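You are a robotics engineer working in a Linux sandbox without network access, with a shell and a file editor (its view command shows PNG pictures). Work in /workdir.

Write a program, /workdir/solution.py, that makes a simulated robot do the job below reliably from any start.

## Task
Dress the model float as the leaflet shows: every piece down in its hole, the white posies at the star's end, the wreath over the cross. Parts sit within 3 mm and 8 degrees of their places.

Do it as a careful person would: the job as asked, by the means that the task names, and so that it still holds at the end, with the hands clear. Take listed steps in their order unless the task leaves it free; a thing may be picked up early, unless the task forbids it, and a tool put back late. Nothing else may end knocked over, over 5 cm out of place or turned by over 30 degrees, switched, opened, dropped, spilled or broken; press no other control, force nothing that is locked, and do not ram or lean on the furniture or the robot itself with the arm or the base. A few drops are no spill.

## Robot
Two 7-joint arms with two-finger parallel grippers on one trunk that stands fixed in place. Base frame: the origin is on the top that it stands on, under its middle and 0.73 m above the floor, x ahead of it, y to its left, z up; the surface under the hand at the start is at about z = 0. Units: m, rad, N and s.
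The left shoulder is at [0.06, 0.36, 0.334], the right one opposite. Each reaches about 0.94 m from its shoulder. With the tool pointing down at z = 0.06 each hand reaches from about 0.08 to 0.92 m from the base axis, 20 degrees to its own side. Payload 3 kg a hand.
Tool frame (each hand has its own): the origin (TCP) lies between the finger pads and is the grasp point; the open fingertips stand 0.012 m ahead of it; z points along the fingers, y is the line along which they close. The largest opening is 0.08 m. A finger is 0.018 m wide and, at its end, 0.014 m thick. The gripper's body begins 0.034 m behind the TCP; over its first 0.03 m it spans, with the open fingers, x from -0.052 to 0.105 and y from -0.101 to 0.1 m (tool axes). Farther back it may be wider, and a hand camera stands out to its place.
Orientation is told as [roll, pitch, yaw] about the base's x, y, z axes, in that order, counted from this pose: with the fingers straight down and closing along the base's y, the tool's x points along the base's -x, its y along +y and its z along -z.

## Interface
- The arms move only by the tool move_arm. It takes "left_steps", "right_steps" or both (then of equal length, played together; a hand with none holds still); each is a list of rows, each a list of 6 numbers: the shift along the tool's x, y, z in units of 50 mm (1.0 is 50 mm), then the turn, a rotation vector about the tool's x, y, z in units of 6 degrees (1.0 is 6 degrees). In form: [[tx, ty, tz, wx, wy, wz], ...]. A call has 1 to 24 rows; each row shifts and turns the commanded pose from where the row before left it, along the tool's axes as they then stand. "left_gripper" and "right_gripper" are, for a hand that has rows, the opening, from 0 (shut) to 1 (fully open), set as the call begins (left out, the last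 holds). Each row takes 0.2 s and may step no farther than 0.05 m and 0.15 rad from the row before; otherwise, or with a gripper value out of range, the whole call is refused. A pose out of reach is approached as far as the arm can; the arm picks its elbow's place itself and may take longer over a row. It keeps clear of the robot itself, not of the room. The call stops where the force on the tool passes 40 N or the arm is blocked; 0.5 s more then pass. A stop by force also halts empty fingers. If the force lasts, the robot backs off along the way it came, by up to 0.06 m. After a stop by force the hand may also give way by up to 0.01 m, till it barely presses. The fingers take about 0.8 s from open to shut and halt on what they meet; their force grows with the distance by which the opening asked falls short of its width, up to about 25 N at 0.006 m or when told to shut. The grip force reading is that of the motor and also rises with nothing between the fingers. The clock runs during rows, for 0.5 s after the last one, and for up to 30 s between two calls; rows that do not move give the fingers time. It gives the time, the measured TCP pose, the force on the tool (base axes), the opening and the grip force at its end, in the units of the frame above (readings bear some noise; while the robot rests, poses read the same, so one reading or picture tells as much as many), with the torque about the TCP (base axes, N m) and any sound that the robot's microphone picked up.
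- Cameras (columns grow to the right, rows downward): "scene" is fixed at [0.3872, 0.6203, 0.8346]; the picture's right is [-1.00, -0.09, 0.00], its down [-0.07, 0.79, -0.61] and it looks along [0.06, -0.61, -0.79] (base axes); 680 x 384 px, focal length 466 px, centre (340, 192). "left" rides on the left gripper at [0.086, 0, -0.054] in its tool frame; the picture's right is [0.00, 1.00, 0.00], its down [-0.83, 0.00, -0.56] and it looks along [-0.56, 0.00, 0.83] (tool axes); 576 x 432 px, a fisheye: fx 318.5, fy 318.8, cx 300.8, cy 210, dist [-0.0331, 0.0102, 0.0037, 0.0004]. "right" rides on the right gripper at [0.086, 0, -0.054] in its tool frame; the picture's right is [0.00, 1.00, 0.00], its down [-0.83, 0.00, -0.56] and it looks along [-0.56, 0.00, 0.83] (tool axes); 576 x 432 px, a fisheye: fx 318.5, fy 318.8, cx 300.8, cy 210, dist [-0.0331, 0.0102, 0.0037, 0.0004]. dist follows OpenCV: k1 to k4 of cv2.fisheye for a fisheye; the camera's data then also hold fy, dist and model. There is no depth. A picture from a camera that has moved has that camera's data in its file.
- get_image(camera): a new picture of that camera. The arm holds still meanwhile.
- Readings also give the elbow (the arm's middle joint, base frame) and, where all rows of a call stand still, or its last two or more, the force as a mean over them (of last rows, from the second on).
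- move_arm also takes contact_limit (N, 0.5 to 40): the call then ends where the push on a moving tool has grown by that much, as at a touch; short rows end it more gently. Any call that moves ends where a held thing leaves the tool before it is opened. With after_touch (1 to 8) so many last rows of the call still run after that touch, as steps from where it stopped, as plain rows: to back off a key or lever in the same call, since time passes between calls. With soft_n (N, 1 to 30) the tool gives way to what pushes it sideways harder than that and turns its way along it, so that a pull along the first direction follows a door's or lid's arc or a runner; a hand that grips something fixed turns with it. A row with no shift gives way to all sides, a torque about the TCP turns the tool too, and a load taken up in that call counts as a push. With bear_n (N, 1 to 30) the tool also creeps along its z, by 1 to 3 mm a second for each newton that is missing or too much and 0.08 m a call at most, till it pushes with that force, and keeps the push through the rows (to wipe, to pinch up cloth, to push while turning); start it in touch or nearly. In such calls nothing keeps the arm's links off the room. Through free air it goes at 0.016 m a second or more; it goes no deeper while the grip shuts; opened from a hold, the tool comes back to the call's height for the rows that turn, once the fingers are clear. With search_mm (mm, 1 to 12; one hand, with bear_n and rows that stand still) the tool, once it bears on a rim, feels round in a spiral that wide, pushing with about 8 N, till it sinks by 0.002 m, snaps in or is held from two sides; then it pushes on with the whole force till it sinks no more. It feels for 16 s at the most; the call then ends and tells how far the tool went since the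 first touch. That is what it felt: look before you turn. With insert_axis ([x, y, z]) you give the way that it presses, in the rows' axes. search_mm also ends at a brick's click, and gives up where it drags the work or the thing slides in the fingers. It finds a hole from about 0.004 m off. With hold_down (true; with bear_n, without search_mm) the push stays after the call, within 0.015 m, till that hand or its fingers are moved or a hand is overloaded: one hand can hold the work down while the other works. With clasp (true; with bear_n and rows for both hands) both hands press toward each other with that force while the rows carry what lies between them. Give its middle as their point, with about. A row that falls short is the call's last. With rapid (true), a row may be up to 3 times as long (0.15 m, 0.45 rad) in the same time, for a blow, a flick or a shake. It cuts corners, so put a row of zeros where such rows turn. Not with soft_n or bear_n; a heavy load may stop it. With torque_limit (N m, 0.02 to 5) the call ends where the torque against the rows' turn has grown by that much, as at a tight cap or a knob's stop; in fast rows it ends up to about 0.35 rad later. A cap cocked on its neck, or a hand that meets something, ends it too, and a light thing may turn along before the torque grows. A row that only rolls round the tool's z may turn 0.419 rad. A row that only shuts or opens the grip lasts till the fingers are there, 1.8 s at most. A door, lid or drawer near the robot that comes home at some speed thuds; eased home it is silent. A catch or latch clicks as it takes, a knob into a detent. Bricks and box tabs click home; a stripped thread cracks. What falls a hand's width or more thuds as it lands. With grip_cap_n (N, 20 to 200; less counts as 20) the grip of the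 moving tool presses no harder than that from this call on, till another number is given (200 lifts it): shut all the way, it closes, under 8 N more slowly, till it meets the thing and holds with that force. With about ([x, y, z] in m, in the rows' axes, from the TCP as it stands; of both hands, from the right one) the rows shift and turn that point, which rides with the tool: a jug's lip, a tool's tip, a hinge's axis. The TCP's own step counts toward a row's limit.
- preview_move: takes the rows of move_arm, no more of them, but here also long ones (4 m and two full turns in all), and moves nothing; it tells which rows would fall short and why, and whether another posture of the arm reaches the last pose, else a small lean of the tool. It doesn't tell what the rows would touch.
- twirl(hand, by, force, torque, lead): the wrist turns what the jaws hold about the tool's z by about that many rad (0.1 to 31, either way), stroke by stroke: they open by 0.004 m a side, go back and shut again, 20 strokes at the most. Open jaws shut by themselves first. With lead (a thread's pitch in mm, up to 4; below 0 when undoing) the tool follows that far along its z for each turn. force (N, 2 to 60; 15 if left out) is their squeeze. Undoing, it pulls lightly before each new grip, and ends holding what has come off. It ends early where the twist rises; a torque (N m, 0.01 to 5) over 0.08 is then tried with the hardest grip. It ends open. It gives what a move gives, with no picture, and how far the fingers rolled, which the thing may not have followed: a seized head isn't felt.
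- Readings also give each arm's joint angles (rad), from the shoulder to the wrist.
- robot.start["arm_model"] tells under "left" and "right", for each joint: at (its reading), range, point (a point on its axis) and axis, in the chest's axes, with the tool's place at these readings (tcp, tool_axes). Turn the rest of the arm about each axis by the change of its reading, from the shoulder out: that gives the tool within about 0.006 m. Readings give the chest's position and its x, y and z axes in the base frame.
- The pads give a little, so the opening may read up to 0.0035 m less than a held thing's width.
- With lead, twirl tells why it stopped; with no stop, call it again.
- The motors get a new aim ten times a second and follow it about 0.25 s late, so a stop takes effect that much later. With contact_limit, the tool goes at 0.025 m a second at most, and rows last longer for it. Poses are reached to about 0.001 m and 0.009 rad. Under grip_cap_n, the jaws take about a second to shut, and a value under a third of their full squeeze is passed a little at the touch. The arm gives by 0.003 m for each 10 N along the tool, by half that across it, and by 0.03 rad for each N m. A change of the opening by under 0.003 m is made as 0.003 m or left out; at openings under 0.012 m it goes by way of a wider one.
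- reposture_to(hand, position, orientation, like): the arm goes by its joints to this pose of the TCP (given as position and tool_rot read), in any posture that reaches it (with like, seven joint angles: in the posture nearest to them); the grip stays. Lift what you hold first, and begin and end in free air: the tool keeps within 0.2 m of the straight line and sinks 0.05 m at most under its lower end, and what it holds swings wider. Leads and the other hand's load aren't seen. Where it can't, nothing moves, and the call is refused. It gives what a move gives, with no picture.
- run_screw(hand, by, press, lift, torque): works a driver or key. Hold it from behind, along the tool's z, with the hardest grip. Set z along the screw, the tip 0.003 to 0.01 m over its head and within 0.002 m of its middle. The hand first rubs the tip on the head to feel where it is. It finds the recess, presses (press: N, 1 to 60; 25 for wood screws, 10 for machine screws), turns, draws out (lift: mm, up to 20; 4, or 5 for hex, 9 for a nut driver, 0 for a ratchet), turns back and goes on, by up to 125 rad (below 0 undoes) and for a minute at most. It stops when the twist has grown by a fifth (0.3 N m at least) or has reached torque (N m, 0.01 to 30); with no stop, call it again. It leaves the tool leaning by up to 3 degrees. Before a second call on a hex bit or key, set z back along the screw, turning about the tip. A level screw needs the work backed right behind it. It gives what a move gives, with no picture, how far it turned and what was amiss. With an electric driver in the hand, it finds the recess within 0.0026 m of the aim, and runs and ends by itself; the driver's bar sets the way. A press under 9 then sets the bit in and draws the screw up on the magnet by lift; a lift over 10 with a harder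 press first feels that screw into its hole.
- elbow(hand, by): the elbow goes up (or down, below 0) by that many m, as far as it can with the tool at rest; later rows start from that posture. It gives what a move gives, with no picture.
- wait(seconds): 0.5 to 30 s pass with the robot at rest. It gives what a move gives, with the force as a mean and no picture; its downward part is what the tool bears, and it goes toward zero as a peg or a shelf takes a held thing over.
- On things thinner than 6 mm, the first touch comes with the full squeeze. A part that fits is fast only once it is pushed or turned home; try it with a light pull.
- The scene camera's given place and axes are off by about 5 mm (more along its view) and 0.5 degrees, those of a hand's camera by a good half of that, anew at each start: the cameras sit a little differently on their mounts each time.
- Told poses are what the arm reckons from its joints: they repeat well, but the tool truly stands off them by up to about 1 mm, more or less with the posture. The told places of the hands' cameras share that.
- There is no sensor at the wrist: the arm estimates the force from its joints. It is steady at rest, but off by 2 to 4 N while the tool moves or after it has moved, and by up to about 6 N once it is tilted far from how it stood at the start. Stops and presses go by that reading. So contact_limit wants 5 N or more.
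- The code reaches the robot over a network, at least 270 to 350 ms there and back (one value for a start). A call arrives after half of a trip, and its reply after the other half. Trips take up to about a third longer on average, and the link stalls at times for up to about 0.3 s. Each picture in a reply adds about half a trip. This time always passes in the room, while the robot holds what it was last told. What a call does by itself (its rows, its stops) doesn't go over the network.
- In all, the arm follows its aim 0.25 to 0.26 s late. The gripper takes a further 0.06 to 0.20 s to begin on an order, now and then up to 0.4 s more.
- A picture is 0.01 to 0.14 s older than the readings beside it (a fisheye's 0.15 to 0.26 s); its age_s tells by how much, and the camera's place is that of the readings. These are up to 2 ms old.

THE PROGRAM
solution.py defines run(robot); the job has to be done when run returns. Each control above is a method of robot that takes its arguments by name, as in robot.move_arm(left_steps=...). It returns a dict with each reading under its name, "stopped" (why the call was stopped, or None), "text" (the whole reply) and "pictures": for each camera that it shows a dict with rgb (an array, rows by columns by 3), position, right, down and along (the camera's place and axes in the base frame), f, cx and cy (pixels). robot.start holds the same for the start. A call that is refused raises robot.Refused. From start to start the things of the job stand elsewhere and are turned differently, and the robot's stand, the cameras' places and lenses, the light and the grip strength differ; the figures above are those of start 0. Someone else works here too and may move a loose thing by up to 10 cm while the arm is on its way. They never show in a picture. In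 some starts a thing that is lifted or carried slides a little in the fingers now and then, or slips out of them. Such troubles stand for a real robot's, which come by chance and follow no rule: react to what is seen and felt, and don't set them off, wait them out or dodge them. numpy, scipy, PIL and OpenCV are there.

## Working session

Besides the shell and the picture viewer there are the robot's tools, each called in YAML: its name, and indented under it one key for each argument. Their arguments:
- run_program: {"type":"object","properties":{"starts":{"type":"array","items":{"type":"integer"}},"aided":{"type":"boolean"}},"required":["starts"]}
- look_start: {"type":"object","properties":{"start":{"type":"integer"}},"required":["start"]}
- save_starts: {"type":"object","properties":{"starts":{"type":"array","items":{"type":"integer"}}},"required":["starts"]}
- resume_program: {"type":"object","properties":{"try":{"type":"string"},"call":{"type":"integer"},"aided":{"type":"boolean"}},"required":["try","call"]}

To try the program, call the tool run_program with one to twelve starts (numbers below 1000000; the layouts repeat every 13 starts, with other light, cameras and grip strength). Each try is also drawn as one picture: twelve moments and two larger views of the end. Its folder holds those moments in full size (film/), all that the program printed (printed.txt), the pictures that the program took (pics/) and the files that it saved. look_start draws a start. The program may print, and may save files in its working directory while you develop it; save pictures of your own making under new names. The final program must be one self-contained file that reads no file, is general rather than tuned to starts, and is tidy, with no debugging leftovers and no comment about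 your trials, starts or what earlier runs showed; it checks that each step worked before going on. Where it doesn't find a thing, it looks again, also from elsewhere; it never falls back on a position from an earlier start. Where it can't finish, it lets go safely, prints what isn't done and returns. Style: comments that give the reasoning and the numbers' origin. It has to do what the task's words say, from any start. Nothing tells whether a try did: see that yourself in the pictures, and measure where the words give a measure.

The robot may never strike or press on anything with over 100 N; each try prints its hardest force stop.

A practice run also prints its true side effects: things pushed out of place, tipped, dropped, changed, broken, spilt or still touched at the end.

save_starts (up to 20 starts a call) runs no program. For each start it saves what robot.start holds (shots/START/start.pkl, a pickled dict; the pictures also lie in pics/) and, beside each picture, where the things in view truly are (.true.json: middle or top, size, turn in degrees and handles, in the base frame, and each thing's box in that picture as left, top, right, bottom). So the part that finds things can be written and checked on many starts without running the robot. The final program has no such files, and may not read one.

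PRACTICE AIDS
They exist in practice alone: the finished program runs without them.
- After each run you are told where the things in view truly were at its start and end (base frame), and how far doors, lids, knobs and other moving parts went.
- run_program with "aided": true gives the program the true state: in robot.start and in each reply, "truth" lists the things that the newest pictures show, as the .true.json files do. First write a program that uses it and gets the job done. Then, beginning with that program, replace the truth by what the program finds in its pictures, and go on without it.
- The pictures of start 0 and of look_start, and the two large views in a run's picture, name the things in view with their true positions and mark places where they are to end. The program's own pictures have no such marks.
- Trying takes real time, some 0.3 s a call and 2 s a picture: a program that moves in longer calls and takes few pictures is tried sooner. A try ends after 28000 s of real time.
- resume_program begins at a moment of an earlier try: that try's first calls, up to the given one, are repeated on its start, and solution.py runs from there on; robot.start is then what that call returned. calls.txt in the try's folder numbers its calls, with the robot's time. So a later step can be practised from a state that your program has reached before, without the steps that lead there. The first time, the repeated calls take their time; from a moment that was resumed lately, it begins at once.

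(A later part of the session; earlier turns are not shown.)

View /workdir/pics/a.png

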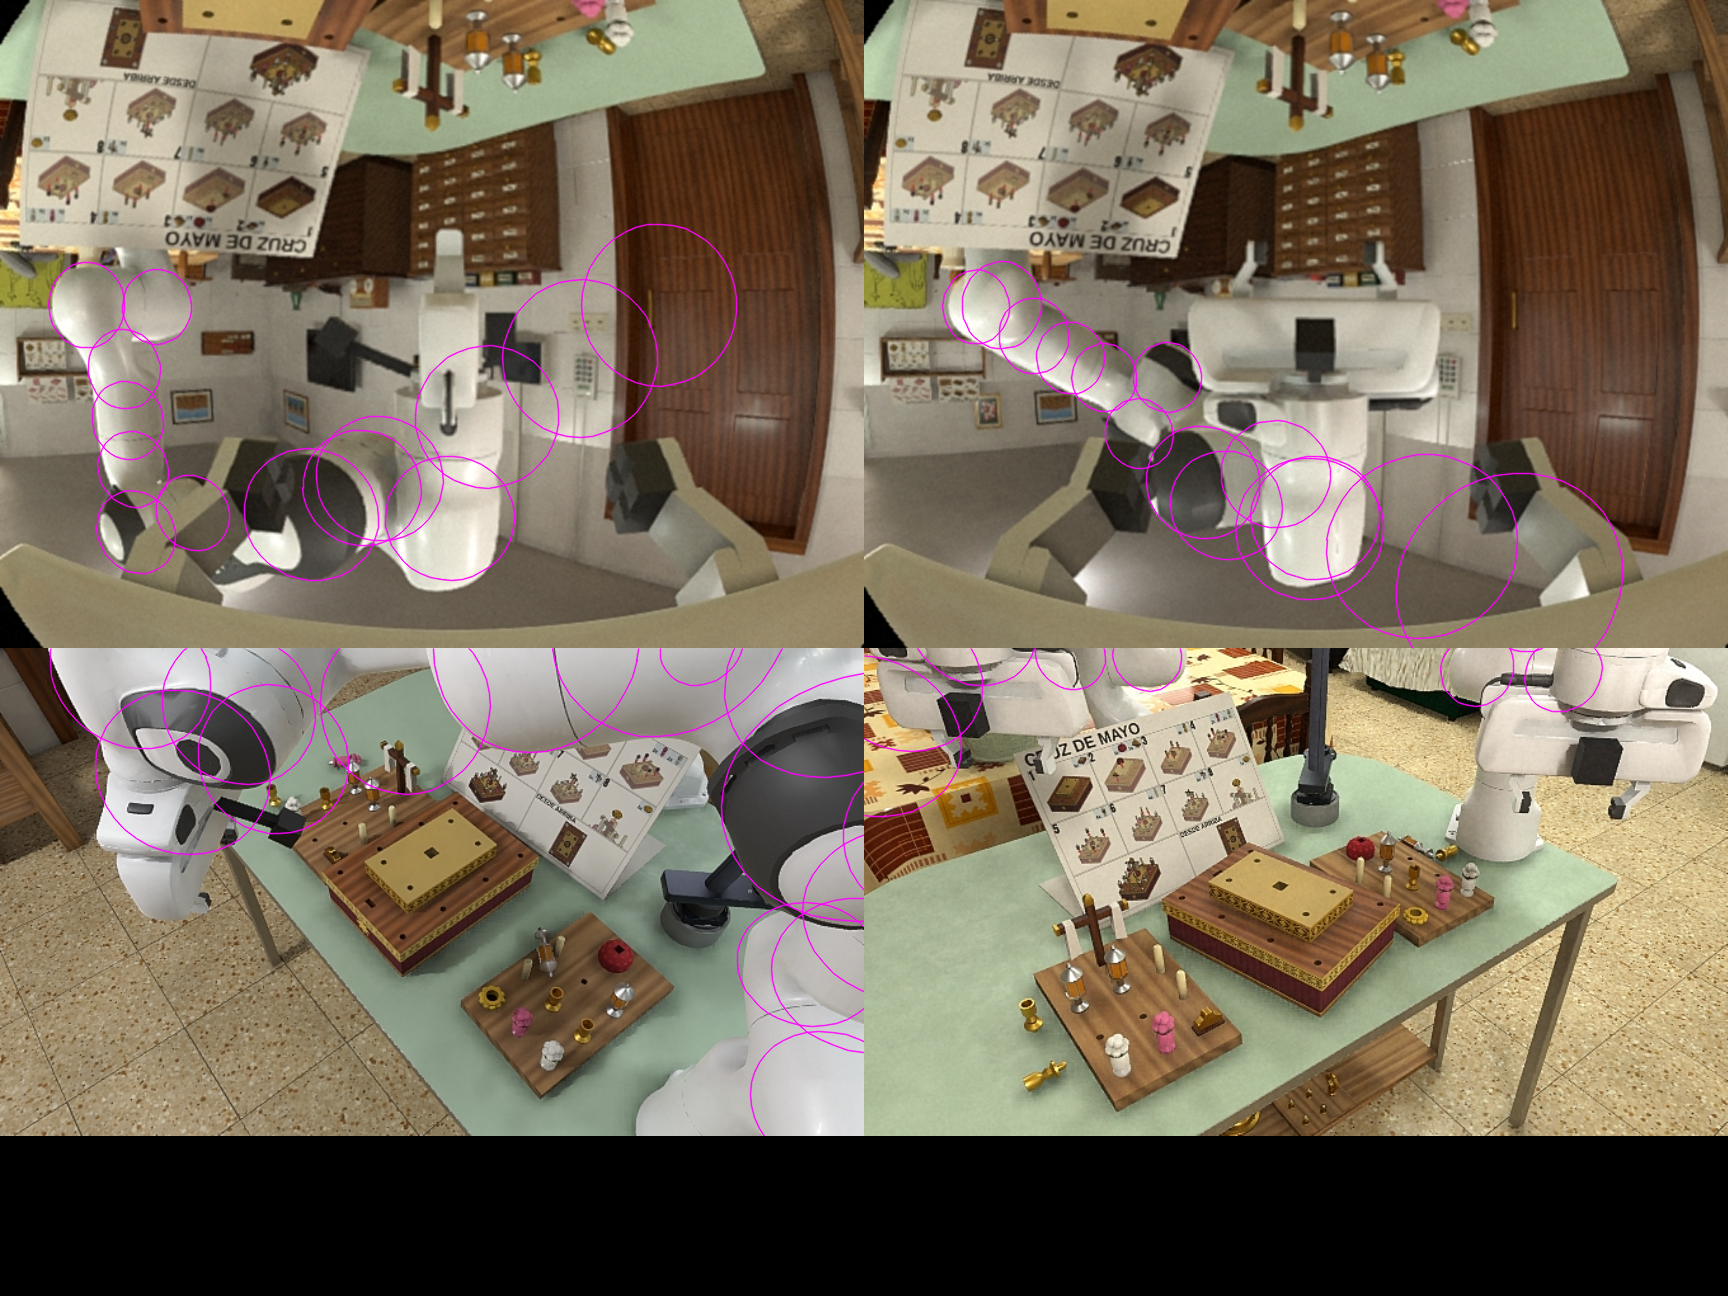

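```bash
cd /workdir && cat build.sh && wc -l src/* && cat src/10_geometry.py src/20_models.py
```

```text
#!/bin/bash
cd /workdir; cat src/[0-9]*.py > lib.py
if [ "$1" = final ]; then cp lib.py solution.py; elif [ -n "$1" ]; then cat lib.py dev/hook.py > solution.py; [ -f "$1" ] && cat "$1" >> solution.py; fi; true
   94 src/10_geometry.py
  223 src/20_models.py
  236 src/30_seeing.py
   93 src/45_clearance.py
  202 src/47_finding.py
  220 src/48_scene.py
  161 src/50_arms.py
  236 src/60_plans.py
  305 src/70_job.py
 1770 total
"""Dress the model float in the order of its leaflet.

The hand cameras find the float, the two boards and every piece by fitting
solid models of them to the pictures. Each piece is taken with a grip that
clears its neighbours, passed to the other hand if it lay on its side, measured
in the fingers, pushed into its hole and looked at again.

Lengths are metres, except in the models, which are written in millimetres.
A pose is a 4 x 4 matrix.
"""
import copy
import itertools

import cv2
import numpy as np
from scipy.spatial import ConvexHull
from scipy.spatial.transform import Rotation

MM = 0.001
DEG = np.pi / 180
UP = np.array([0.0, 0.0, 1.0])
OPEN = 0.08  # the largest opening
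RANDOM = np.random.default_rng(0)
FINGERS_DOWN = np.diag([-1.0, 1.0, -1.0])  # the tool's axes at roll = pitch = yaw = 0


# ---------------------------------------------------------------- poses

def rot(vector):
    return Rotation.from_rotvec(vector).as_matrix()


def turn_of(matrix):
    return Rotation.from_matrix(matrix).as_rotvec()


def unit(v):
    return v / (np.linalg.norm(v, axis=-1, keepdims=True) + 1e-12)


def pose(place=(0, 0, 0), axes=np.eye(3)):
    """One pose, or a stack of them if places or axes come as stacks."""
    place, axes = np.asarray(place, float), np.asarray(axes, float)
    out = np.zeros(np.broadcast_shapes(place.shape[:-1], axes.shape[:-2]) + (4, 4))
    out[..., :3, :3], out[..., :3, 3], out[..., 3, 3] = axes, place, 1
    return out


def flat_pose(x, y, z, yaw):
    return pose((x, y, z), rot(UP * yaw))


def inv(T):
    axes = np.swapaxes(T[..., :3, :3], -1, -2)
    return pose(-(axes @ T[..., :3, 3:])[..., 0], axes)


def carry(T, points):
    """The points, given in the frame T, in the frame that T is given in."""
    return points @ np.swapaxes(T[..., :3, :3], -1, -2) + T[..., None, :3, 3]


def spot(T, point):
    return T[..., :3, :3] @ np.asarray(point, float) + T[..., :3, 3]


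def shifted(T, by):
    return pose(by) @ T


def raised(T, by):
    return shifted(T, UP * by)


def angle(a, b):
    return np.arccos(np.clip(np.sum(unit(a) * unit(b), axis=-1), -1, 1))


def swing(a, b):
    """The shortest rotation that brings direction a onto direction b."""
    return rot(unit(np.cross(a, b + np.array([1e-6, 2e-6, 0]))) * angle(a, b)[..., None])


def turned_like(goal, T, turns):
    """The goal, spun about its z as near to T as a thing with so many like turns (0: a round one) allows."""
    change = inv(goal) @ T
    spin = np.arctan2(change[1, 0] - change[0, 1], change[0, 0] + change[1, 1])
    return goal @ flat_pose(0, 0, 0, np.round(spin * turns / (2 * np.pi)) * 2 * np.pi / turns if turns else spin)


def between(A, B, share):
    turn = rot(turn_of(B[:3, :3] @ A[:3, :3].T) * share)
    return pose(A[:3, 3] + share * (B[:3, 3] - A[:3, 3]), turn @ A[:3, :3])


# ---------------------------------------------------------------- solid models

# Each material's colour in hand camera pictures, as logarithms relative to the table's colour:
# the means of red/green, blue/green and brightness, their spreads, and the slopes of
# red/green with blue/green, red/green with brightness and blue/green with brightness.
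COLOURS = {
    "table": (-0.01, 0.00, -0.10, 0.019, 0.024, 0.36, 0.11, 0.00, 0.05),
    "floor": (0.22, -0.11, 0.02, 0.021, 0.032, 0.24, -0.18, -0.04, 0.16),
    "board": (0.37, -0.24, -0.42, 0.026, 0.036, 0.32, -0.10, -0.05, 0.04),
    "deck": (0.49, -0.22, -0.59, 0.029, 0.077, 0.28, -0.41, -0.02, 0.24),
    "tier": (0.26, -0.36, -0.10, 0.019, 0.045, 0.25, -0.10, -0.03, 0.16),
    "band": (0.35, -0.70, -0.71, 0.037, 0.149, 0.34, -0.17, -0.10, 0.51),
    "skirt": (0.76, 0.12, -1.32, 0.069, 0.055, 0.27, 0.41, -0.13, 0.15),
    "hole": (0.44, -0.61, -1.62, 0.141, 0.437, 0.53, -0.10, -0.16, -0.12),
    "gold": (0.35, -0.75, -0.55, 0.058, 0.209, 0.38, -0.13, -0.13, 0.38),
    "amber": (0.50, -0.68, -0.69, 0.038, 0.311, 0.27, -0.19, -0.03, 0.70),
    "pink": (0.75, 0.38, -0.29, 0.040, 0.047, 0.32, 0.97, -0.16, 0.08),
    "white": (0.13, 0.07, 0.05, 0.028, 0.033, 0.34, -0.20, -0.04, 0.10),
    "silver": (0.13, 0.06, -0.10, 0.033, 0.040, 0.40, -0.20, -0.04, 0.10),
    "leaf": (0.10, 0.00, -1.00, 0.150, 0.100, 0.40, 0.00, 0.00, 0.00),
    "wax": (0.20, -0.16, -0.04, 0.027, 0.030, 0.31, -0.10, -0.11, 0.14),
    "red": (1.20, 0.18, -0.75, 0.063, 0.035, 0.30, 0.82, -0.15, 0.10),
    "yellow": (0.33, -0.94, -0.41, 0.022, 0.120, 0.28, -0.04, -0.06, 0.30),
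    "walnut": (0.45, -0.19, -1.09, 0.059, 0.114, 0.33, -0.55, -0.04, 0.30),
}
MATERIAL = {name: i for i, name in enumerate([*COLOURS, "paper", "robot", "anything"])}
# How far (mm) petals, studs, facets and fringes stand off the models' outlines; other materials are true to 0.3 mm.
ROUGHNESS = {"red": 1.0, "pink": 1.0, "white": 0.8, "leaf": 1.0, "yellow": 0.6, "amber": 0.8, "skirt": 2.5}


def box(material, x, y, z):
    """x and y are ranges or half widths, z is a range."""
    x, y = [(-v, v) if np.isscalar(v) else v for v in (x, y)]
    return material, np.array(list(itertools.product(x, y, z)), float)


def lathe(material, profile, at=(0, 0), sides=16):
    """A convex turned body from its (height, radius) outline."""
    a = np.arange(sides) * 2 * np.pi / sides
    grow = 2 / (1 + np.cos(np.pi / sides))  # the polygon straddles the true circle
    return material, np.array([(at[0] + grow * r * c, at[1] + grow * r * s, z)
                               for z, r in profile for c, s in zip(np.cos(a), np.sin(a))])


def loft(material, layers):
    """A convex body through rectangles, each (height, half x, half y)."""
    return material, np.array([(*corner, z) for z, x, y in layers for corner in four(x, y)], float)


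def four(x, y):
    return [(sx * x, sy * y) for sy in (-1, 1) for sx in (-1, 1)]


def round_hole(x, y, z, radius):
    """A hole is drawn as a dark skin on the face that it is in."""
    return lathe("hole", [(z - 0.02, radius), (z + 0.02, radius)], (x, y), 12)


def square_hole(x, y, z, half_x, half_y):
    return box("hole", (x - half_x, x + half_x), (y - half_y, y + half_y), (z - 0.02, z + 0.02))


def all_round(count):
    """Directions spread evenly over a sphere, along a golden-angle spiral."""
    z, a = np.linspace(-1, 1, count), np.arange(count) * 2.39996
    return np.stack([np.sqrt(1 - z * z) * np.cos(a), np.sqrt(1 - z * z) * np.sin(a), z], 1)


SIDES = all_round(90)


class Model:
    """A thing made of convex solids. With a spacing (mm), it also gets the points that finding it needs."""

    def __init__(self, solids, spacing=4):
        planes, starts, edges, facets = [], [], [], []
        for index, (material, corners) in enumerate(solids):
            hull = ConvexHull(corners * MM)
            starts.append(sum(len(p) for p in planes))
            planes.append(np.unique(hull.equations.round(7), axis=0))
            for face, (triangle, others) in enumerate(zip(hull.simplices, hull.neighbors)):
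                normal = hull.equations[face, :3]
                facets.append((*hull.points[triangle], normal, [index] * 3))
                for k, other in enumerate(others):
                    if face < other and normal @ hull.equations[other, :3] < 0.99999:
                        edges.append((*hull.points[np.delete(triangle, k)], normal, hull.equations[other, :3],
                                      [ROUGHNESS.get(material, 0.3) * MM] * 3))
        self.planes, self.starts, self.edges = np.vstack(planes), np.array(starts), np.array(edges)
        self.materials = np.array([MATERIAL[name] for name, _ in solids])
        self.corners = np.vstack([corners for _, corners in solids]) * MM
        self.centre = (self.corners.min(0) + self.corners.max(0)) / 2
        self.radius = np.linalg.norm(self.corners - self.centre, axis=1).max()
        if spacing:
            self.sample_skin(np.array(facets, float), 240 if self.radius < 0.1 else 2000)
            self.sample_edges(spacing * MM)
            self.find_rests()

    def sample_skin(self, facets, count):
        """Points spread evenly over the outer skin, and the area that each shows toward each of SIDES."""
        random = np.random.default_rng(0)
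        area = np.linalg.norm(np.cross(facets[:, 1] - facets[:, 0], facets[:, 2] - facets[:, 0]), axis=1) / 2
        chosen = facets[random.choice(len(facets), 4 * count, p=area / area.sum())]
        points = np.einsum("ni,nij->nj", random.dirichlet(np.ones(3), len(chosen)), chosen[:, :3])
        outer = self.distance(points + chosen[:, 3] * 0.1 * MM) > 0
        self.skin, chosen = points[outer][:count], chosen[outer][:count]
        self.skin_materials = self.materials[chosen[:, 4, 0].astype(int)]
        self.shown = np.maximum(SIDES @ chosen[:, 3].T, 0) * area.sum() * outer.mean() / count
        for shown, side in zip(self.shown, SIDES):
            eye = self.centre + side * 8 * self.radius
            shown *= self.cast(np.eye(4), eye, unit(self.skin - eye))[0] > np.linalg.norm(self.skin - eye, axis=1) - MM

    def sample_edges(self, spacing):
        """Points along the edges, for clearances; of those in one cell the outermost stays."""
        points = np.vstack([np.linspace(a, b, int(np.linalg.norm(b - a) / spacing) + 2) for a, b in self.edges[:, :2]])
        points = points[np.argsort(-np.linalg.norm(points - self.centre, axis=1))]
        points = points[self.distance(points) > -0.3 * MM]
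        self.cloud = points[np.unique(np.floor(points / spacing), axis=0, return_index=True)[1]]

    def find_rests(self):
        """The poses in which it can lie on a level face with its centre over the origin; the first is in a hole."""
        faces, weight = ConvexHull(self.corners).equations, self.skin.mean(0) * (0, 0, 1)
        height = -(faces[:, :3] @ weight + faces[:, 3])
        feet = weight + faces[:, :3] * height[:, None]
        stable = np.flatnonzero((feet @ faces[:, :3].T + faces[:, 3]).max(1) < 1e-6)
        alike = np.round(np.stack([faces[stable, 2] * 20, height[stable] / MM / 2], 1))
        faces = faces[stable[np.unique(alike, axis=0, return_index=True)[1]]]
        rests = pose(np.outer(-faces[:, 3], UP), swing(faces[:, :3], -UP))
        self.rests = np.concatenate([np.eye(4)[None], shifted(rests, spot(rests, self.centre) * (-1, -1, 0))])

    def distance(self, points):
        """At most the distance from the model; below zero inside it."""
        outside = points @ self.planes[:, :3].T + self.planes[:, 3]
        return np.maximum.reduceat(outside, self.starts, axis=-1).min(-1)

    def tops(self, T, xy):
        """The model's highest point over each place, -inf where it isn't."""
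        normals = self.planes[:, :3] @ T[:3, :3].T
        slope = np.where(np.abs(normals[:, 2]) < 1e-6, 1e-6, normals[:, 2])
        meet = (-(xy @ normals[:, :2].T + self.planes[:, 3] - normals @ T[:3, 3]) / slope).astype(np.float32)
        top = np.minimum.reduceat(np.where(slope > 0, meet, np.inf), self.starts, axis=1)
        bottom = np.maximum.reduceat(np.where(slope < 0, meet, -np.inf), self.starts, axis=1)
        return np.where(top >= bottom, top, -np.inf).max(1)

    def cast(self, T, origin, rays):
        """How far each ray goes till it meets the model at pose T, and the material there."""
        origin, rays = spot(inv(T), origin), rays @ T[:3, :3]
        depth, material = np.full(len(rays), np.inf), np.full(len(rays), -1)
        to_centre = self.centre - origin
        near = np.flatnonzero((rays @ to_centre) ** 2 > to_centre @ to_centre - self.radius ** 2)
        height = (self.planes[:, :3] @ origin + self.planes[:, 3]).astype(np.float32)
        for part in np.array_split(near, 1 + len(near) * len(height) // 400000):
            slope = (rays[part] @ self.planes[:, :3].T + 1e-12).astype(np.float32)
            meet = -height / slope
            enter = np.maximum.reduceat(np.where(slope < 0, meet, -np.inf), self.starts, axis=1)
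            leave = np.minimum.reduceat(np.where(slope > 0, meet, np.inf), self.starts, axis=1)
            enter[(enter > leave) | (enter < 0)] = np.inf
            depth[part], material[part] = enter.min(1), self.materials[enter.argmin(1)]
        return depth, np.where(np.isfinite(depth), material, -1)


# All sizes are the kit's own, measured from hand camera pictures of its parts.
# The float's frame lies on the table under its middle; the star's end, which
# has the knocker's slot, is at -y.
DECK, TIER, BOARD_TOP = 80, 108, 20
LANTERN_HOLES, POSY_HOLES, STICK_HOLES, SLOT = four(83, 127), four(83, 46), four(34, 72), (0, -127)
FLOAT = Model(
    [box("skirt", 102, 147, (0, 58)), box("band", 105, 150, (58, DECK - 0.3)), box("deck", 105, 150, (DECK - 0.3, DECK)),
     box("band", 56, 95, (DECK, TIER - 0.3)), box("tier", 56, 95, (TIER - 0.3, TIER)),
     square_hole(0, 0, TIER, 9.5, 9.5), square_hole(*SLOT, DECK, 9.5, 4.5)]
    + [round_hole(x, y, DECK, 4.8) for x, y in LANTERN_HOLES + POSY_HOLES]
    + [round_hole(x, y, TIER, 4.8) for x, y in STICK_HOLES], spacing=6)
BOARD = Model([box("board", 90, 140, (0, BOARD_TOP))], spacing=6)
BOARD_HOLES = [(x, y) for x in (-62, 0, 62) for y in (-102, -34, 34, 102)]
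# The leaflet, an A3 card, leans back by 30 degrees over its folded foot; its frame lies in the middle of the fold.
LEAFLET = Model([("paper", np.array([(x, y, z) for x in (-212, 212) for y, z in ((0, 0), (150, 260), (153, 258), (3, 0))], float)),
                 box("paper", 212, (0, 190), (0, 1))], spacing=8)
# The robot's own fixed parts in the base frame: the trunk's post with its foot and plate, and the arms' feet.
STAND = Model([lathe("robot", [(0, 50), (60, 50)], (10, 3)), box("robot", (-65, 65), 35, (60, 130)),
               lathe("robot", [(130, 26), (900, 26)])]
              + [solid for y in (-360, 360) for solid in (
                  box("robot", (-60, 80), (y - 92, y + 92), (0, 25)), box("robot", (-90, 60), (y - 70, y + 70), (25, 110)),
                  lathe("robot", [(0, 73), (30, 73), (140, 58)], (60, y)), lathe("robot", [(140, 58), (390, 58)], (60, y)))],
              spacing=None)

# A piece's frame has z along its axis and its origin where it rests on the
# face that it is stuck into; its pin is below that.
PIN = [(-12, 2.5), (-10, 4), (0, 4)]


def posy(colour):
    return Model([lathe("silver", PIN), lathe(colour, [(0, 10.7), (3, 10.7), (8, 6)]),
                  lathe(colour, [(8, 6), (13, 11), (26, 11), (30, 8.5)]), lathe(colour, [(30, 8.5), (35, 11.5)]),
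                  lathe("leaf", [(35, 12), (37, 12)]), lathe(colour, [(37, 11.5), (40, 14), (46, 14), (48.5, 10)]),
                  lathe(colour, [(48.5, 8), (51, 9.5), (55, 9), (58.5, 4)])])


MODELS = {
    "mound": Model([box("red", 8.8, 8.8, (-12, 0)),
                    lathe("red", [(0, 26.5), (8, 27), (16, 23.3), (23, 17.5), (28.5, 10.5)]), square_hole(0, 0, 28.5, 6.4, 6.4)]),
    "knocker": Model([box("gold", 8.8, 3.8, (-12, 0)), box("walnut", 21, 9, (0, 5)),
                      loft("gold", [(5, 18.3, 6), (13, 18.3, 6), (15.5, 14.5, 6), (18.4, 7, 6)]),
                      loft("gold", [(18.4, 7, 6), (25, 6.5, 6), (28, 3.5, 6)])]),
    "candlestick": Model([lathe("gold", PIN), lathe("gold", [(0, 11.6), (4, 11.6), (9, 4.5)]),
                          lathe("gold", [(9, 4.5), (12, 7.4), (18, 4)]),
                          lathe("gold", [(18, 4), (23.4, 9.3), (40, 9.3)]), round_hole(0, 0, 40, 7.1)]),
    "white posy": posy("white"),
    "pink posy": posy("pink"),
    "lantern": Model([lathe("silver", PIN), lathe("silver", [(0, 12), (3, 12), (9, 4.5)]),
                      lathe("silver", [(9, 4.5), (20, 4.5)]), lathe("silver", [(20, 4.5), (24.7, 12.8), (27, 12.8)]),
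                      lathe("amber", [(27, 12.3), (56, 12.3)]), lathe("silver", [(56, 14.2), (61, 14.2), (71, 2.3)]),
                      lathe("silver", [(71, 2), (75, 3.2), (79, 0.6)], sides=8)]),
    "taper": Model([lathe("wax", [(-14, 4.3), (-12, 6), (43.5, 6), (45.5, 4)])]),
    "cross": Model([box("walnut", 6, 6, (-14, 112)), box("walnut", 49, 6, (80, 92)),
                    loft("gold", [(111, 6.5, 6.5), (118, 6.5, 6.5), (126, 2, 2)])]
                   + [box("gold", (s * 49, s * 54), 6.5, (79.5, 92.5)) for s in (-1, 1)]
                   + [box("white", (s * 28, s * 40), 7, (80, 93)) for s in (-1, 1)]
                   + [box("white", (s * 28, s * 40.5), (t * 6, t * 7), (35, 80)) for s, t in four(1, 1)]),
    "wreath": Model([lathe("yellow", [(0, 15.3), (14, 15.3)]), lathe("yellow", [(3, 15), (5.5, 19.2), (8.5, 19.2), (11, 15)]),
                     round_hole(0, 0, 14, 9.4)]),
}

TURNS = {kind: {"mound": 4, "knocker": 2, "cross": 2}.get(kind, 0) for kind in MODELS}  # like turns in a circle; 0: round
```

```bash
cd /workdir && cat src/30_seeing.py src/45_clearance.py
```

```text
# ---------------------------------------------------------------- cameras

def gripper_solids(opening):
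    """The hand in its tool frame (mm): the robot's data sheet, and side views of one hand by the other."""
    half = opening / MM / 2
    fingers = [box("robot", x, (s * (half + inner), s * (half + outer)), z) for s in (-1, 1)
               for x, inner, outer, z in ((9, 0, 14, (-8, 12)), (10, 4, 22, (-20, -8)), (10.5, 8, 27, (-34, -20)))]
    return fingers + [
        ("robot", np.vstack([loft("robot", [(-34, 18.5, 96), (-41, 20, 101), (-95, 21, 104)])[1],
                             lathe("robot", [(-108, 32)])[1]])),                 # palm
        box("robot", (-53, -20), 19, (-92, -48)),                                # the box on its back
        ("robot", np.array([(x, y, z) for x, z in ((98, -46), (111, -66), (86, -84), (72, -63)) for y in (-15, 15)], float)),  # camera
        ("robot", np.array([(x, y, z + t) for x, z in ((28, -98), (80, -70)) for y, t in four(7, 8)], float)),  # its stalk
        box("robot", 20, 95, (-140, -108)),                                      # the wrist's handle
        lathe("robot", [(-265, 47), (-108, 47)], sides=8)]                       # wrist


# The camera in the tool frame, from the data sheet: its axes are the picture's right, its down and its view.
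CAMERA = pose((0.086, 0, -0.054), rot(turn_of([[0, -0.83, -0.56], [1, 0, 0], [0, -0.56, 0.83]])))


class View:
    """One picture with its fisheye camera."""

    def __init__(self, picture, mount, white, tool, opening, robot_parts=()):
        self.rgb = np.asarray(picture["rgb"])
        axes = np.array([picture["right"], picture["down"], picture["along"]]).T
        self.told = pose(picture["position"], rot(turn_of(axes)))
        self.focal = float(picture["f"]), float(picture["fy"])
        self.middle = float(picture["cx"]), float(picture["cy"])
        self.dist = [float(k) for k in picture["dist"]]
        self.mount, self.white = mount, white  # the arm's own arrays, so what is learnt later holds here too
        self.tool, self.opening, self.robot_parts = tool, opening, list(robot_parts)
        self.smooth = cv2.GaussianBlur(self.rgb.astype(np.float32), (0, 0), 0.6)

    @property
    def camera(self):
        """The told pose, set right by what is known of the mount's error."""
        return self.told @ self.mount

    @property
    def eye(self):
        return self.camera[:3, 3]

    def bend(self, theta):
        t2, k = theta * theta, self.dist
        return 1 + t2 * (k[0] + t2 * (k[1] + t2 * (k[2] + t2 * k[3])))

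    def project(self, points):
        camera = self.camera
        return np.stack(self.image_of(*np.moveaxis((points - camera[:3, 3]) @ camera[:3, :3], -1, 0)), -1)

    def image_of(self, x, y, z):
        """Column and row of a point given in the camera's axes."""
        r = np.sqrt(x * x + y * y) + 1e-12
        theta = np.minimum(np.arctan2(r, z), 1.4)
        scale = theta * self.bend(theta) / r
        return x * scale * self.focal[0] + self.middle[0], y * scale * self.focal[1] + self.middle[1]

    def slopes(self, points):
        """Pixels per metre of a point's movement along each base axis: n x 2 x 3."""
        moved = self.project(points[:, None] + np.eye(3) * 1e-5)
        return np.swapaxes(moved - self.project(points)[:, None], 1, 2) / 1e-5

    def rays(self, pixels):
        m = (pixels - self.middle) / self.focal
        theta = reach = np.hypot(m[..., 0], m[..., 1]) + 1e-12
        for _ in range(4):
            theta = reach / self.bend(theta)
        local = np.concatenate([m * (np.sin(theta) / reach)[..., None], np.cos(theta)[..., None]], -1)
        return local @ self.camera[:3, :3].T

    def inside(self, pixels, border=3):
        return ((pixels > border) & (pixels < np.array(self.rgb.shape[1::-1]) - 1 - border)).all(-1)

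    def behind_hand(self, rays, margin):
        """How far the rays go till they meet this camera's own fingers or palm, grown by the margin."""
        origin, rays = spot(inv(self.tool), self.eye), (rays @ self.tool[:3, :3]).astype(np.float32) + 1e-9
        depth = np.full(len(rays), np.inf)
        for _, corners in gripper_solids(self.opening)[:6] + [box("robot", 21, 103, (-60, -35))]:
            a = (corners.min(0) * MM - margin - origin).astype(np.float32) / rays
            b = (corners.max(0) * MM + margin - origin).astype(np.float32) / rays
            enter, leave = np.minimum(a, b).max(1), np.maximum(a, b).min(1)
            depth = np.where((enter < leave) & (enter > 0), np.minimum(depth, enter), depth)
        return depth


# ---------------------------------------------------------------- fitting outlines

# How far a fit may move a thing (three shifts, three turns) that rests on a known level, and one that leans on something.
FLAT = np.array([4 * MM, 4 * MM, 1e-6, 1e-6, 1e-6, 10 * DEG])
FREE = np.array([4 * MM] * 3 + [10 * DEG] * 3)


class Thing:
    def __init__(self, kind, model, T, slack=FLAT):
        self.kind, self.model, self.T, self.slack = kind, model, T, slack

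    @property
    def centre(self):
        return spot(self.T, self.model.centre)


def outline(view, model, T, others, step):
    """Points (model frame) where the picture must show an edge, with the edge's normal and its roughness in pixels."""
    eye = view.eye
    a, b, n1, n2, rough = np.swapaxes(model.edges, 0, 1)
    to_eye = spot(inv(T), eye) - a
    front1, front2 = (n1 * to_eye).sum(1) > 0, (n2 * to_eye).sum(1) > 0
    drawn = (front1 != front2) | (front1 & ((n1 * n2).sum(1) < 0.75))
    a, b, rough = a[drawn], b[drawn], rough[drawn, 0]
    length = np.linalg.norm(view.project(carry(T, a)) - view.project(carry(T, b)), axis=1)
    count = np.where(length > 0.7, np.ceil(np.minimum(length, 600) / step), 0).astype(int)
    edge = np.repeat(np.arange(len(a)), count)
    share = (np.arange(len(edge)) - np.repeat(np.cumsum(count) - count, count) + 0.5) / count[edge]
    points = a[edge] + (b - a)[edge] * share[:, None]
    pixels = view.project(carry(T, points))
    along = unit(view.project(carry(T, points + unit(b - a)[edge] * 1e-4)) - pixels)
    keep = view.inside(pixels, 5)
    points, pixels, normals, rough = points[keep], pixels[keep], along[keep, ::-1] * (1, -1), rough[edge[keep]]
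    # An edge shows where the two sides of it differ and nothing lies in front of it.
    reach = np.linalg.norm(carry(T, points) - eye, axis=1)
    rays = view.rays(np.vstack([pixels - 0.6 * normals, pixels + 0.6 * normals]))
    depth, material = (v.reshape(2, -1) for v in model.cast(T, eye, rays))
    far = np.minimum(depth, 9)
    keep = (material[0] != material[1]) | (np.abs(far[0] - far[1]) > 5 * MM)
    keep &= (far.max(0) > 0.99 * reach - MM) & (far.min(0) < 1.01 * reach + MM)
    points, pixels, normals, reach, rough = points[keep], pixels[keep], normals[keep], reach[keep], rough[keep]
    rays = view.rays(np.vstack([pixels - 2 * normals, pixels + 2 * normals]))
    cover = view.behind_hand(rays, 1.2 * MM)
    for other in [*others, *view.robot_parts]:
        cover = np.minimum(cover, other.model.cast(other.T, eye, rays)[0] + 3 * MM)
    keep = np.flatnonzero(cover.reshape(2, -1).min(0) > reach)
    keep = keep[np.unique(np.floor(pixels[keep] / (0.6 * step)), axis=0, return_index=True)[1]]
    return points[keep], normals[keep], (rough * view.focal[0] / reach)[keep]


def find_edges(view, pixels, normals, spread):
    """The offset along each normal to the likeliest colour step within its spread, and how clear that step is (0 to 1)."""
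    offsets = np.arange(-2 * spread.max() - 2.5, 2 * spread.max() + 2.6, 0.5)
    along = normals[:, ::-1] * (1, -1)
    line = pixels[:, None] + normals[:, None] * offsets[:, None]
    colour = sum(cv2.remap(view.smooth, (line + side * along[:, None]).astype(np.float32), None, cv2.INTER_CUBIC,
                           borderMode=cv2.BORDER_REPLICATE) for side in (-1, 0, 1)) / 3
    step = np.linalg.norm(colour[:, 2:] - colour[:, :-2], axis=2)
    before, here, after = step[:, :-2], step[:, 1:-1], step[:, 2:]
    # A step of 10 grey levels a pixel stands well over the grain; stronger ones aren't better.
    clear = here ** 2 / (here ** 2 + 10.0 ** 2)
    far = np.abs(offsets[2:-2]) / spread[:, None]
    merit = clear * here ** 0.3 * np.exp(-0.5 * far ** 2) * ((here >= before) & (here > after) & (far < 3.5))
    at = np.arange(len(pixels)), merit.argmax(1)
    peak = 0.25 * (after - before)[at] / np.maximum((2 * here - before - after)[at], 1e-6)
    return offsets[2:-2][at[1]] + np.clip(peak, -0.25, 0.25), clear[at] * (merit[at] > 0)


def edge_equations(view, points, normals, rough, spread):
    """For outline points in the base frame: their misses, how clear they are, and the misses' slopes with a shift.

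    A miss counts in pixels on a smooth edge, and in as much more as a rough one may stand off.
    """
    grain = np.hypot(1, rough)
    miss, clear = find_edges(view, view.project(points), normals, np.hypot(spread, rough))
    return miss / grain, clear, np.einsum("ni,nij->nj", normals, view.slopes(points)) / grain[:, None]


def weight_of(clear):
    """Errors along one outline go together, so a view counts as some 40 points of half a pixel."""
    return clear * min(1.0, 40 / len(clear)) / 0.5 ** 2


def solve_robustly(rows, miss, weight, prior, offset, spread):
    """The step that best removes the misses, with far-off ones discounted."""
    step = np.zeros(len(prior))
    for scale in (2.0, 1.0, 0.6, 0.6):
        w = weight / (1 + ((miss - rows @ step) / (scale * spread)) ** 2) ** 2
        information = rows.T @ (rows * w[:, None]) + np.diag(prior ** -2.0)
        step = np.linalg.solve(information, rows.T @ (w * miss) - offset / prior ** 2)
    return step


class Fit:
    """The pose at which a model's outline best matches the views.

    The model may leave T by about `slack`: three shifts and three turns in `frame`.
    `support` is the share of the outline that lies on an edge in the pictures, and `weakest`
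    that share among the edges that face the worst way: a box that slid along its side keeps the others.
    """

    def __init__(self, model, T, views, slack, frame=None, others=(), spreads=(4, 2, 1.2, 1)):
        frame = pose(spot(T, model.centre)) if frame is None else frame
        self.T, self.support, self.weakest, self.count = T, 0.0, 1.0, 0
        moved = np.zeros(6)
        step = 3 if model.radius < 0.1 else 7
        for spread in spreads:
            parts = []
            for view in views:
                points, normals, rough = outline(view, model, self.T, others, step)
                if len(points) >= 8:
                    points = carry(self.T, points)
                    miss, clear, slope = edge_equations(view, points, normals, rough, spread)
                    lever = np.cross(points - spot(frame, moved[:3]), slope)
                    parts.append((np.hstack([slope @ frame[:3, :3], lever @ frame[:3, :3]]), miss, weight_of(clear), clear))
            if not parts:
                return
            rows, miss, weight, clear = (np.concatenate(part) for part in zip(*parts))
            change = solve_robustly(rows, miss, weight, slack, moved, spread)
            moved = moved + change
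            self.T = frame @ pose(moved[:3], rot(moved[3:])) @ inv(frame) @ T
        on_edge = clear * np.exp(-0.5 * (miss - rows @ change) ** 2)
        facing_way = (unit(rows[:, :2]) @ rot(np.outer(np.arange(0, 180, 15) * DEG, UP))[:, :2, 0].T) ** 4
        self.support, self.count = on_edge.mean(), len(miss)
        self.weakest = ((on_edge @ facing_way + 6) / (facing_way.sum(0) + 6)).min()  # under six points prove nothing


def calibrate(thing, views, mount, others=()):
    """Find a camera's mount error (changed in place) together with the pose of a thing on the table."""
    prior = np.array([4 * MM] * 3 + [0.5 * DEG] * 3 + [0.1, 0.1, 0.3])
    for spread in (6, 4, 3, 2, 1.5, 1, 1):
        parts = []
        for view in views:
            points, normals, rough = outline(view, thing.model, thing.T, others, 5)
            if len(points) >= 30:
                points, axes = carry(thing.T, points), view.camera[:3, :3]
                miss, clear, slope = edge_equations(view, points, normals, rough, spread)
                yaw = np.cross(points - thing.T[:3, 3], slope)[:, 2:]
                parts.append((np.hstack([-slope @ axes, -np.cross(points - view.eye, slope) @ axes, slope[:, :2], yaw]),
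                              miss, 4 * weight_of(clear)))
        if not parts:
            return
        rows, miss, weight = (np.concatenate(part) for part in zip(*parts))
        offset = np.r_[mount[:3, 3], turn_of(mount[:3, :3]), 0, 0, 0]
        change = solve_robustly(rows, miss, weight, prior, offset, spread)
        mount[:] = mount @ pose(change[:3], rot(change[3:6]))
        thing.T = pose(thing.T[:3, 3] + (*change[6:8], 0), rot(UP * change[8]) @ thing.T[:3, :3])


# ---------------------------------------------------------------- keeping clear

class Heights:
    """The height of everything over a square of the table.

    A hand that is clear of it can come straight down, and go straight up again.
    """

    def __init__(self, things, middle, half, cell):
        self.corner, self.cell, self.grown = np.asarray(middle[:2]) - half, cell, {}
        self.map = np.zeros((int(2 * half / cell),) * 2, np.float32)
        for thing in things:
            corners = (carry(thing.T, thing.model.corners)[:, :2] - self.corner) / cell
            low, high = (np.clip(v, 0, len(self.map)).astype(int) for v in (corners.min(0), corners.max(0) + 2))
            cells = np.mgrid[low[0]:high[0], low[1]:high[1]].reshape(2, -1).T
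            for part in np.array_split(cells, 1 + len(cells) * len(thing.model.planes) // 1000000):
                at = tuple(part.T)
                self.map[at] = np.maximum(self.map[at], thing.model.tops(thing.T, self.corner + part * cell))

    def widened(self, margin):
        reach = int(round(margin / self.cell))
        if reach not in self.grown:
            x, y = np.mgrid[-reach:reach + 1, -reach:reach + 1]
            self.grown[reach] = cv2.dilate(self.map, (np.hypot(x, y) <= reach + 0.3).astype(np.uint8))
        return self.grown[reach]

    def at_least(self, heights):
        higher = copy.copy(self)
        higher.map, higher.grown = np.maximum(self.map, heights), {}
        return higher

    def room(self, points, margin):
        """How high the points stand over all that lies within the margin of them sideways."""
        cells = np.clip((points[..., :2] - self.corner) / self.cell + 0.5, 0, len(self.map) - 1).astype(np.int32)
        return points[..., 2] - self.widened(margin)[cells[..., 0], cells[..., 1]]


def table_map(things):
    """A coarse map of all that the arms can reach."""
    return Heights(things, (0.3, 0), 0.8, 5 * MM)


def spot_map(things, middle):
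    """A fine map, wide enough for a leaning hand."""
    return Heights(things, middle, 0.24, MM)


def spread_over(solid, spacing):
    """Points on a convex solid's edges and faces, about `spacing` mm apart."""
    hull, points = ConvexHull(solid[1]), []
    for a, b, c in hull.points[hull.simplices]:
        n = int(max(np.linalg.norm(b - a), np.linalg.norm(c - a), np.linalg.norm(c - b)) / spacing * 2) + 1
        i, j = np.triu_indices(n + 1)
        points.append(a + np.outer(i, b - a) / n + np.outer(n - j, c - a) / n)
    points = np.vstack(points)
    points = points[np.argsort(-np.linalg.norm(points - hull.points.mean(0), axis=1))]
    return points[np.unique(np.floor(points / spacing + 0.5), axis=0, return_index=True)[1]] * MM


# Points on the hand: close together near the fingertips, wider apart farther back.
FINGER = np.vstack([spread_over(solid, 3) for solid in gripper_solids(0)[3:6]])
BODY = np.vstack([spread_over(solid, spacing) for solid, spacing in zip(gripper_solids(0)[6:], (6, 5, 6, 5, 16, 25))])
BODY = BODY[(BODY[:, 2] > -70 * MM) | (np.arange(len(BODY)) % 3 == 0)]
ROUGH_HAND = np.vstack([spread_over(solid, 22) for solid in gripper_solids(OPEN)])
OPEN_HAND = Model(gripper_solids(OPEN), spacing=None)
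STAND_MAP = table_map([Thing("stand", STAND, np.eye(4))])
TALLEST = 0.27  # the leaflet and the cross on the float are 0.263 m high
UNSEEN = STAND_MAP.at_least(TALLEST)
MARGINS = np.array([1, 2, 3, 4.5, 6, 9]) * MM


def fingers(opening):
    side = FINGER + (0, opening / 2, 0)
    return np.vstack([side, side * (1, -1, 1)])


def clearance(heights, tools, opening):
    """For each tool pose, the widest of MARGINS that the hand keeps from everything, or 0.

    Fingertips may come within a millimetre of what is under them: heights are the best known sizes.
    """
    kept, alive = np.zeros(len(tools)), np.arange(len(tools))
    for points in (BODY[::9], fingers(opening)[::5]):
        alive = alive[heights.room(carry(tools[alive], points), MARGINS[0]).min(1) > 0]
    for part in np.array_split(alive, 1 + len(alive) // 100):
        body, tips = (carry(tools[part], points).astype(np.float32) for points in (BODY, fingers(opening)))
        for margin in MARGINS:
            clear = heights.room(body, margin).min(1) > min(margin, 6 * MM)
            clear &= heights.room(tips, margin).min(1) > MM
            part, body, tips = part[clear], body[clear], tips[clear]
            kept[part] = margin
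    return kept
```

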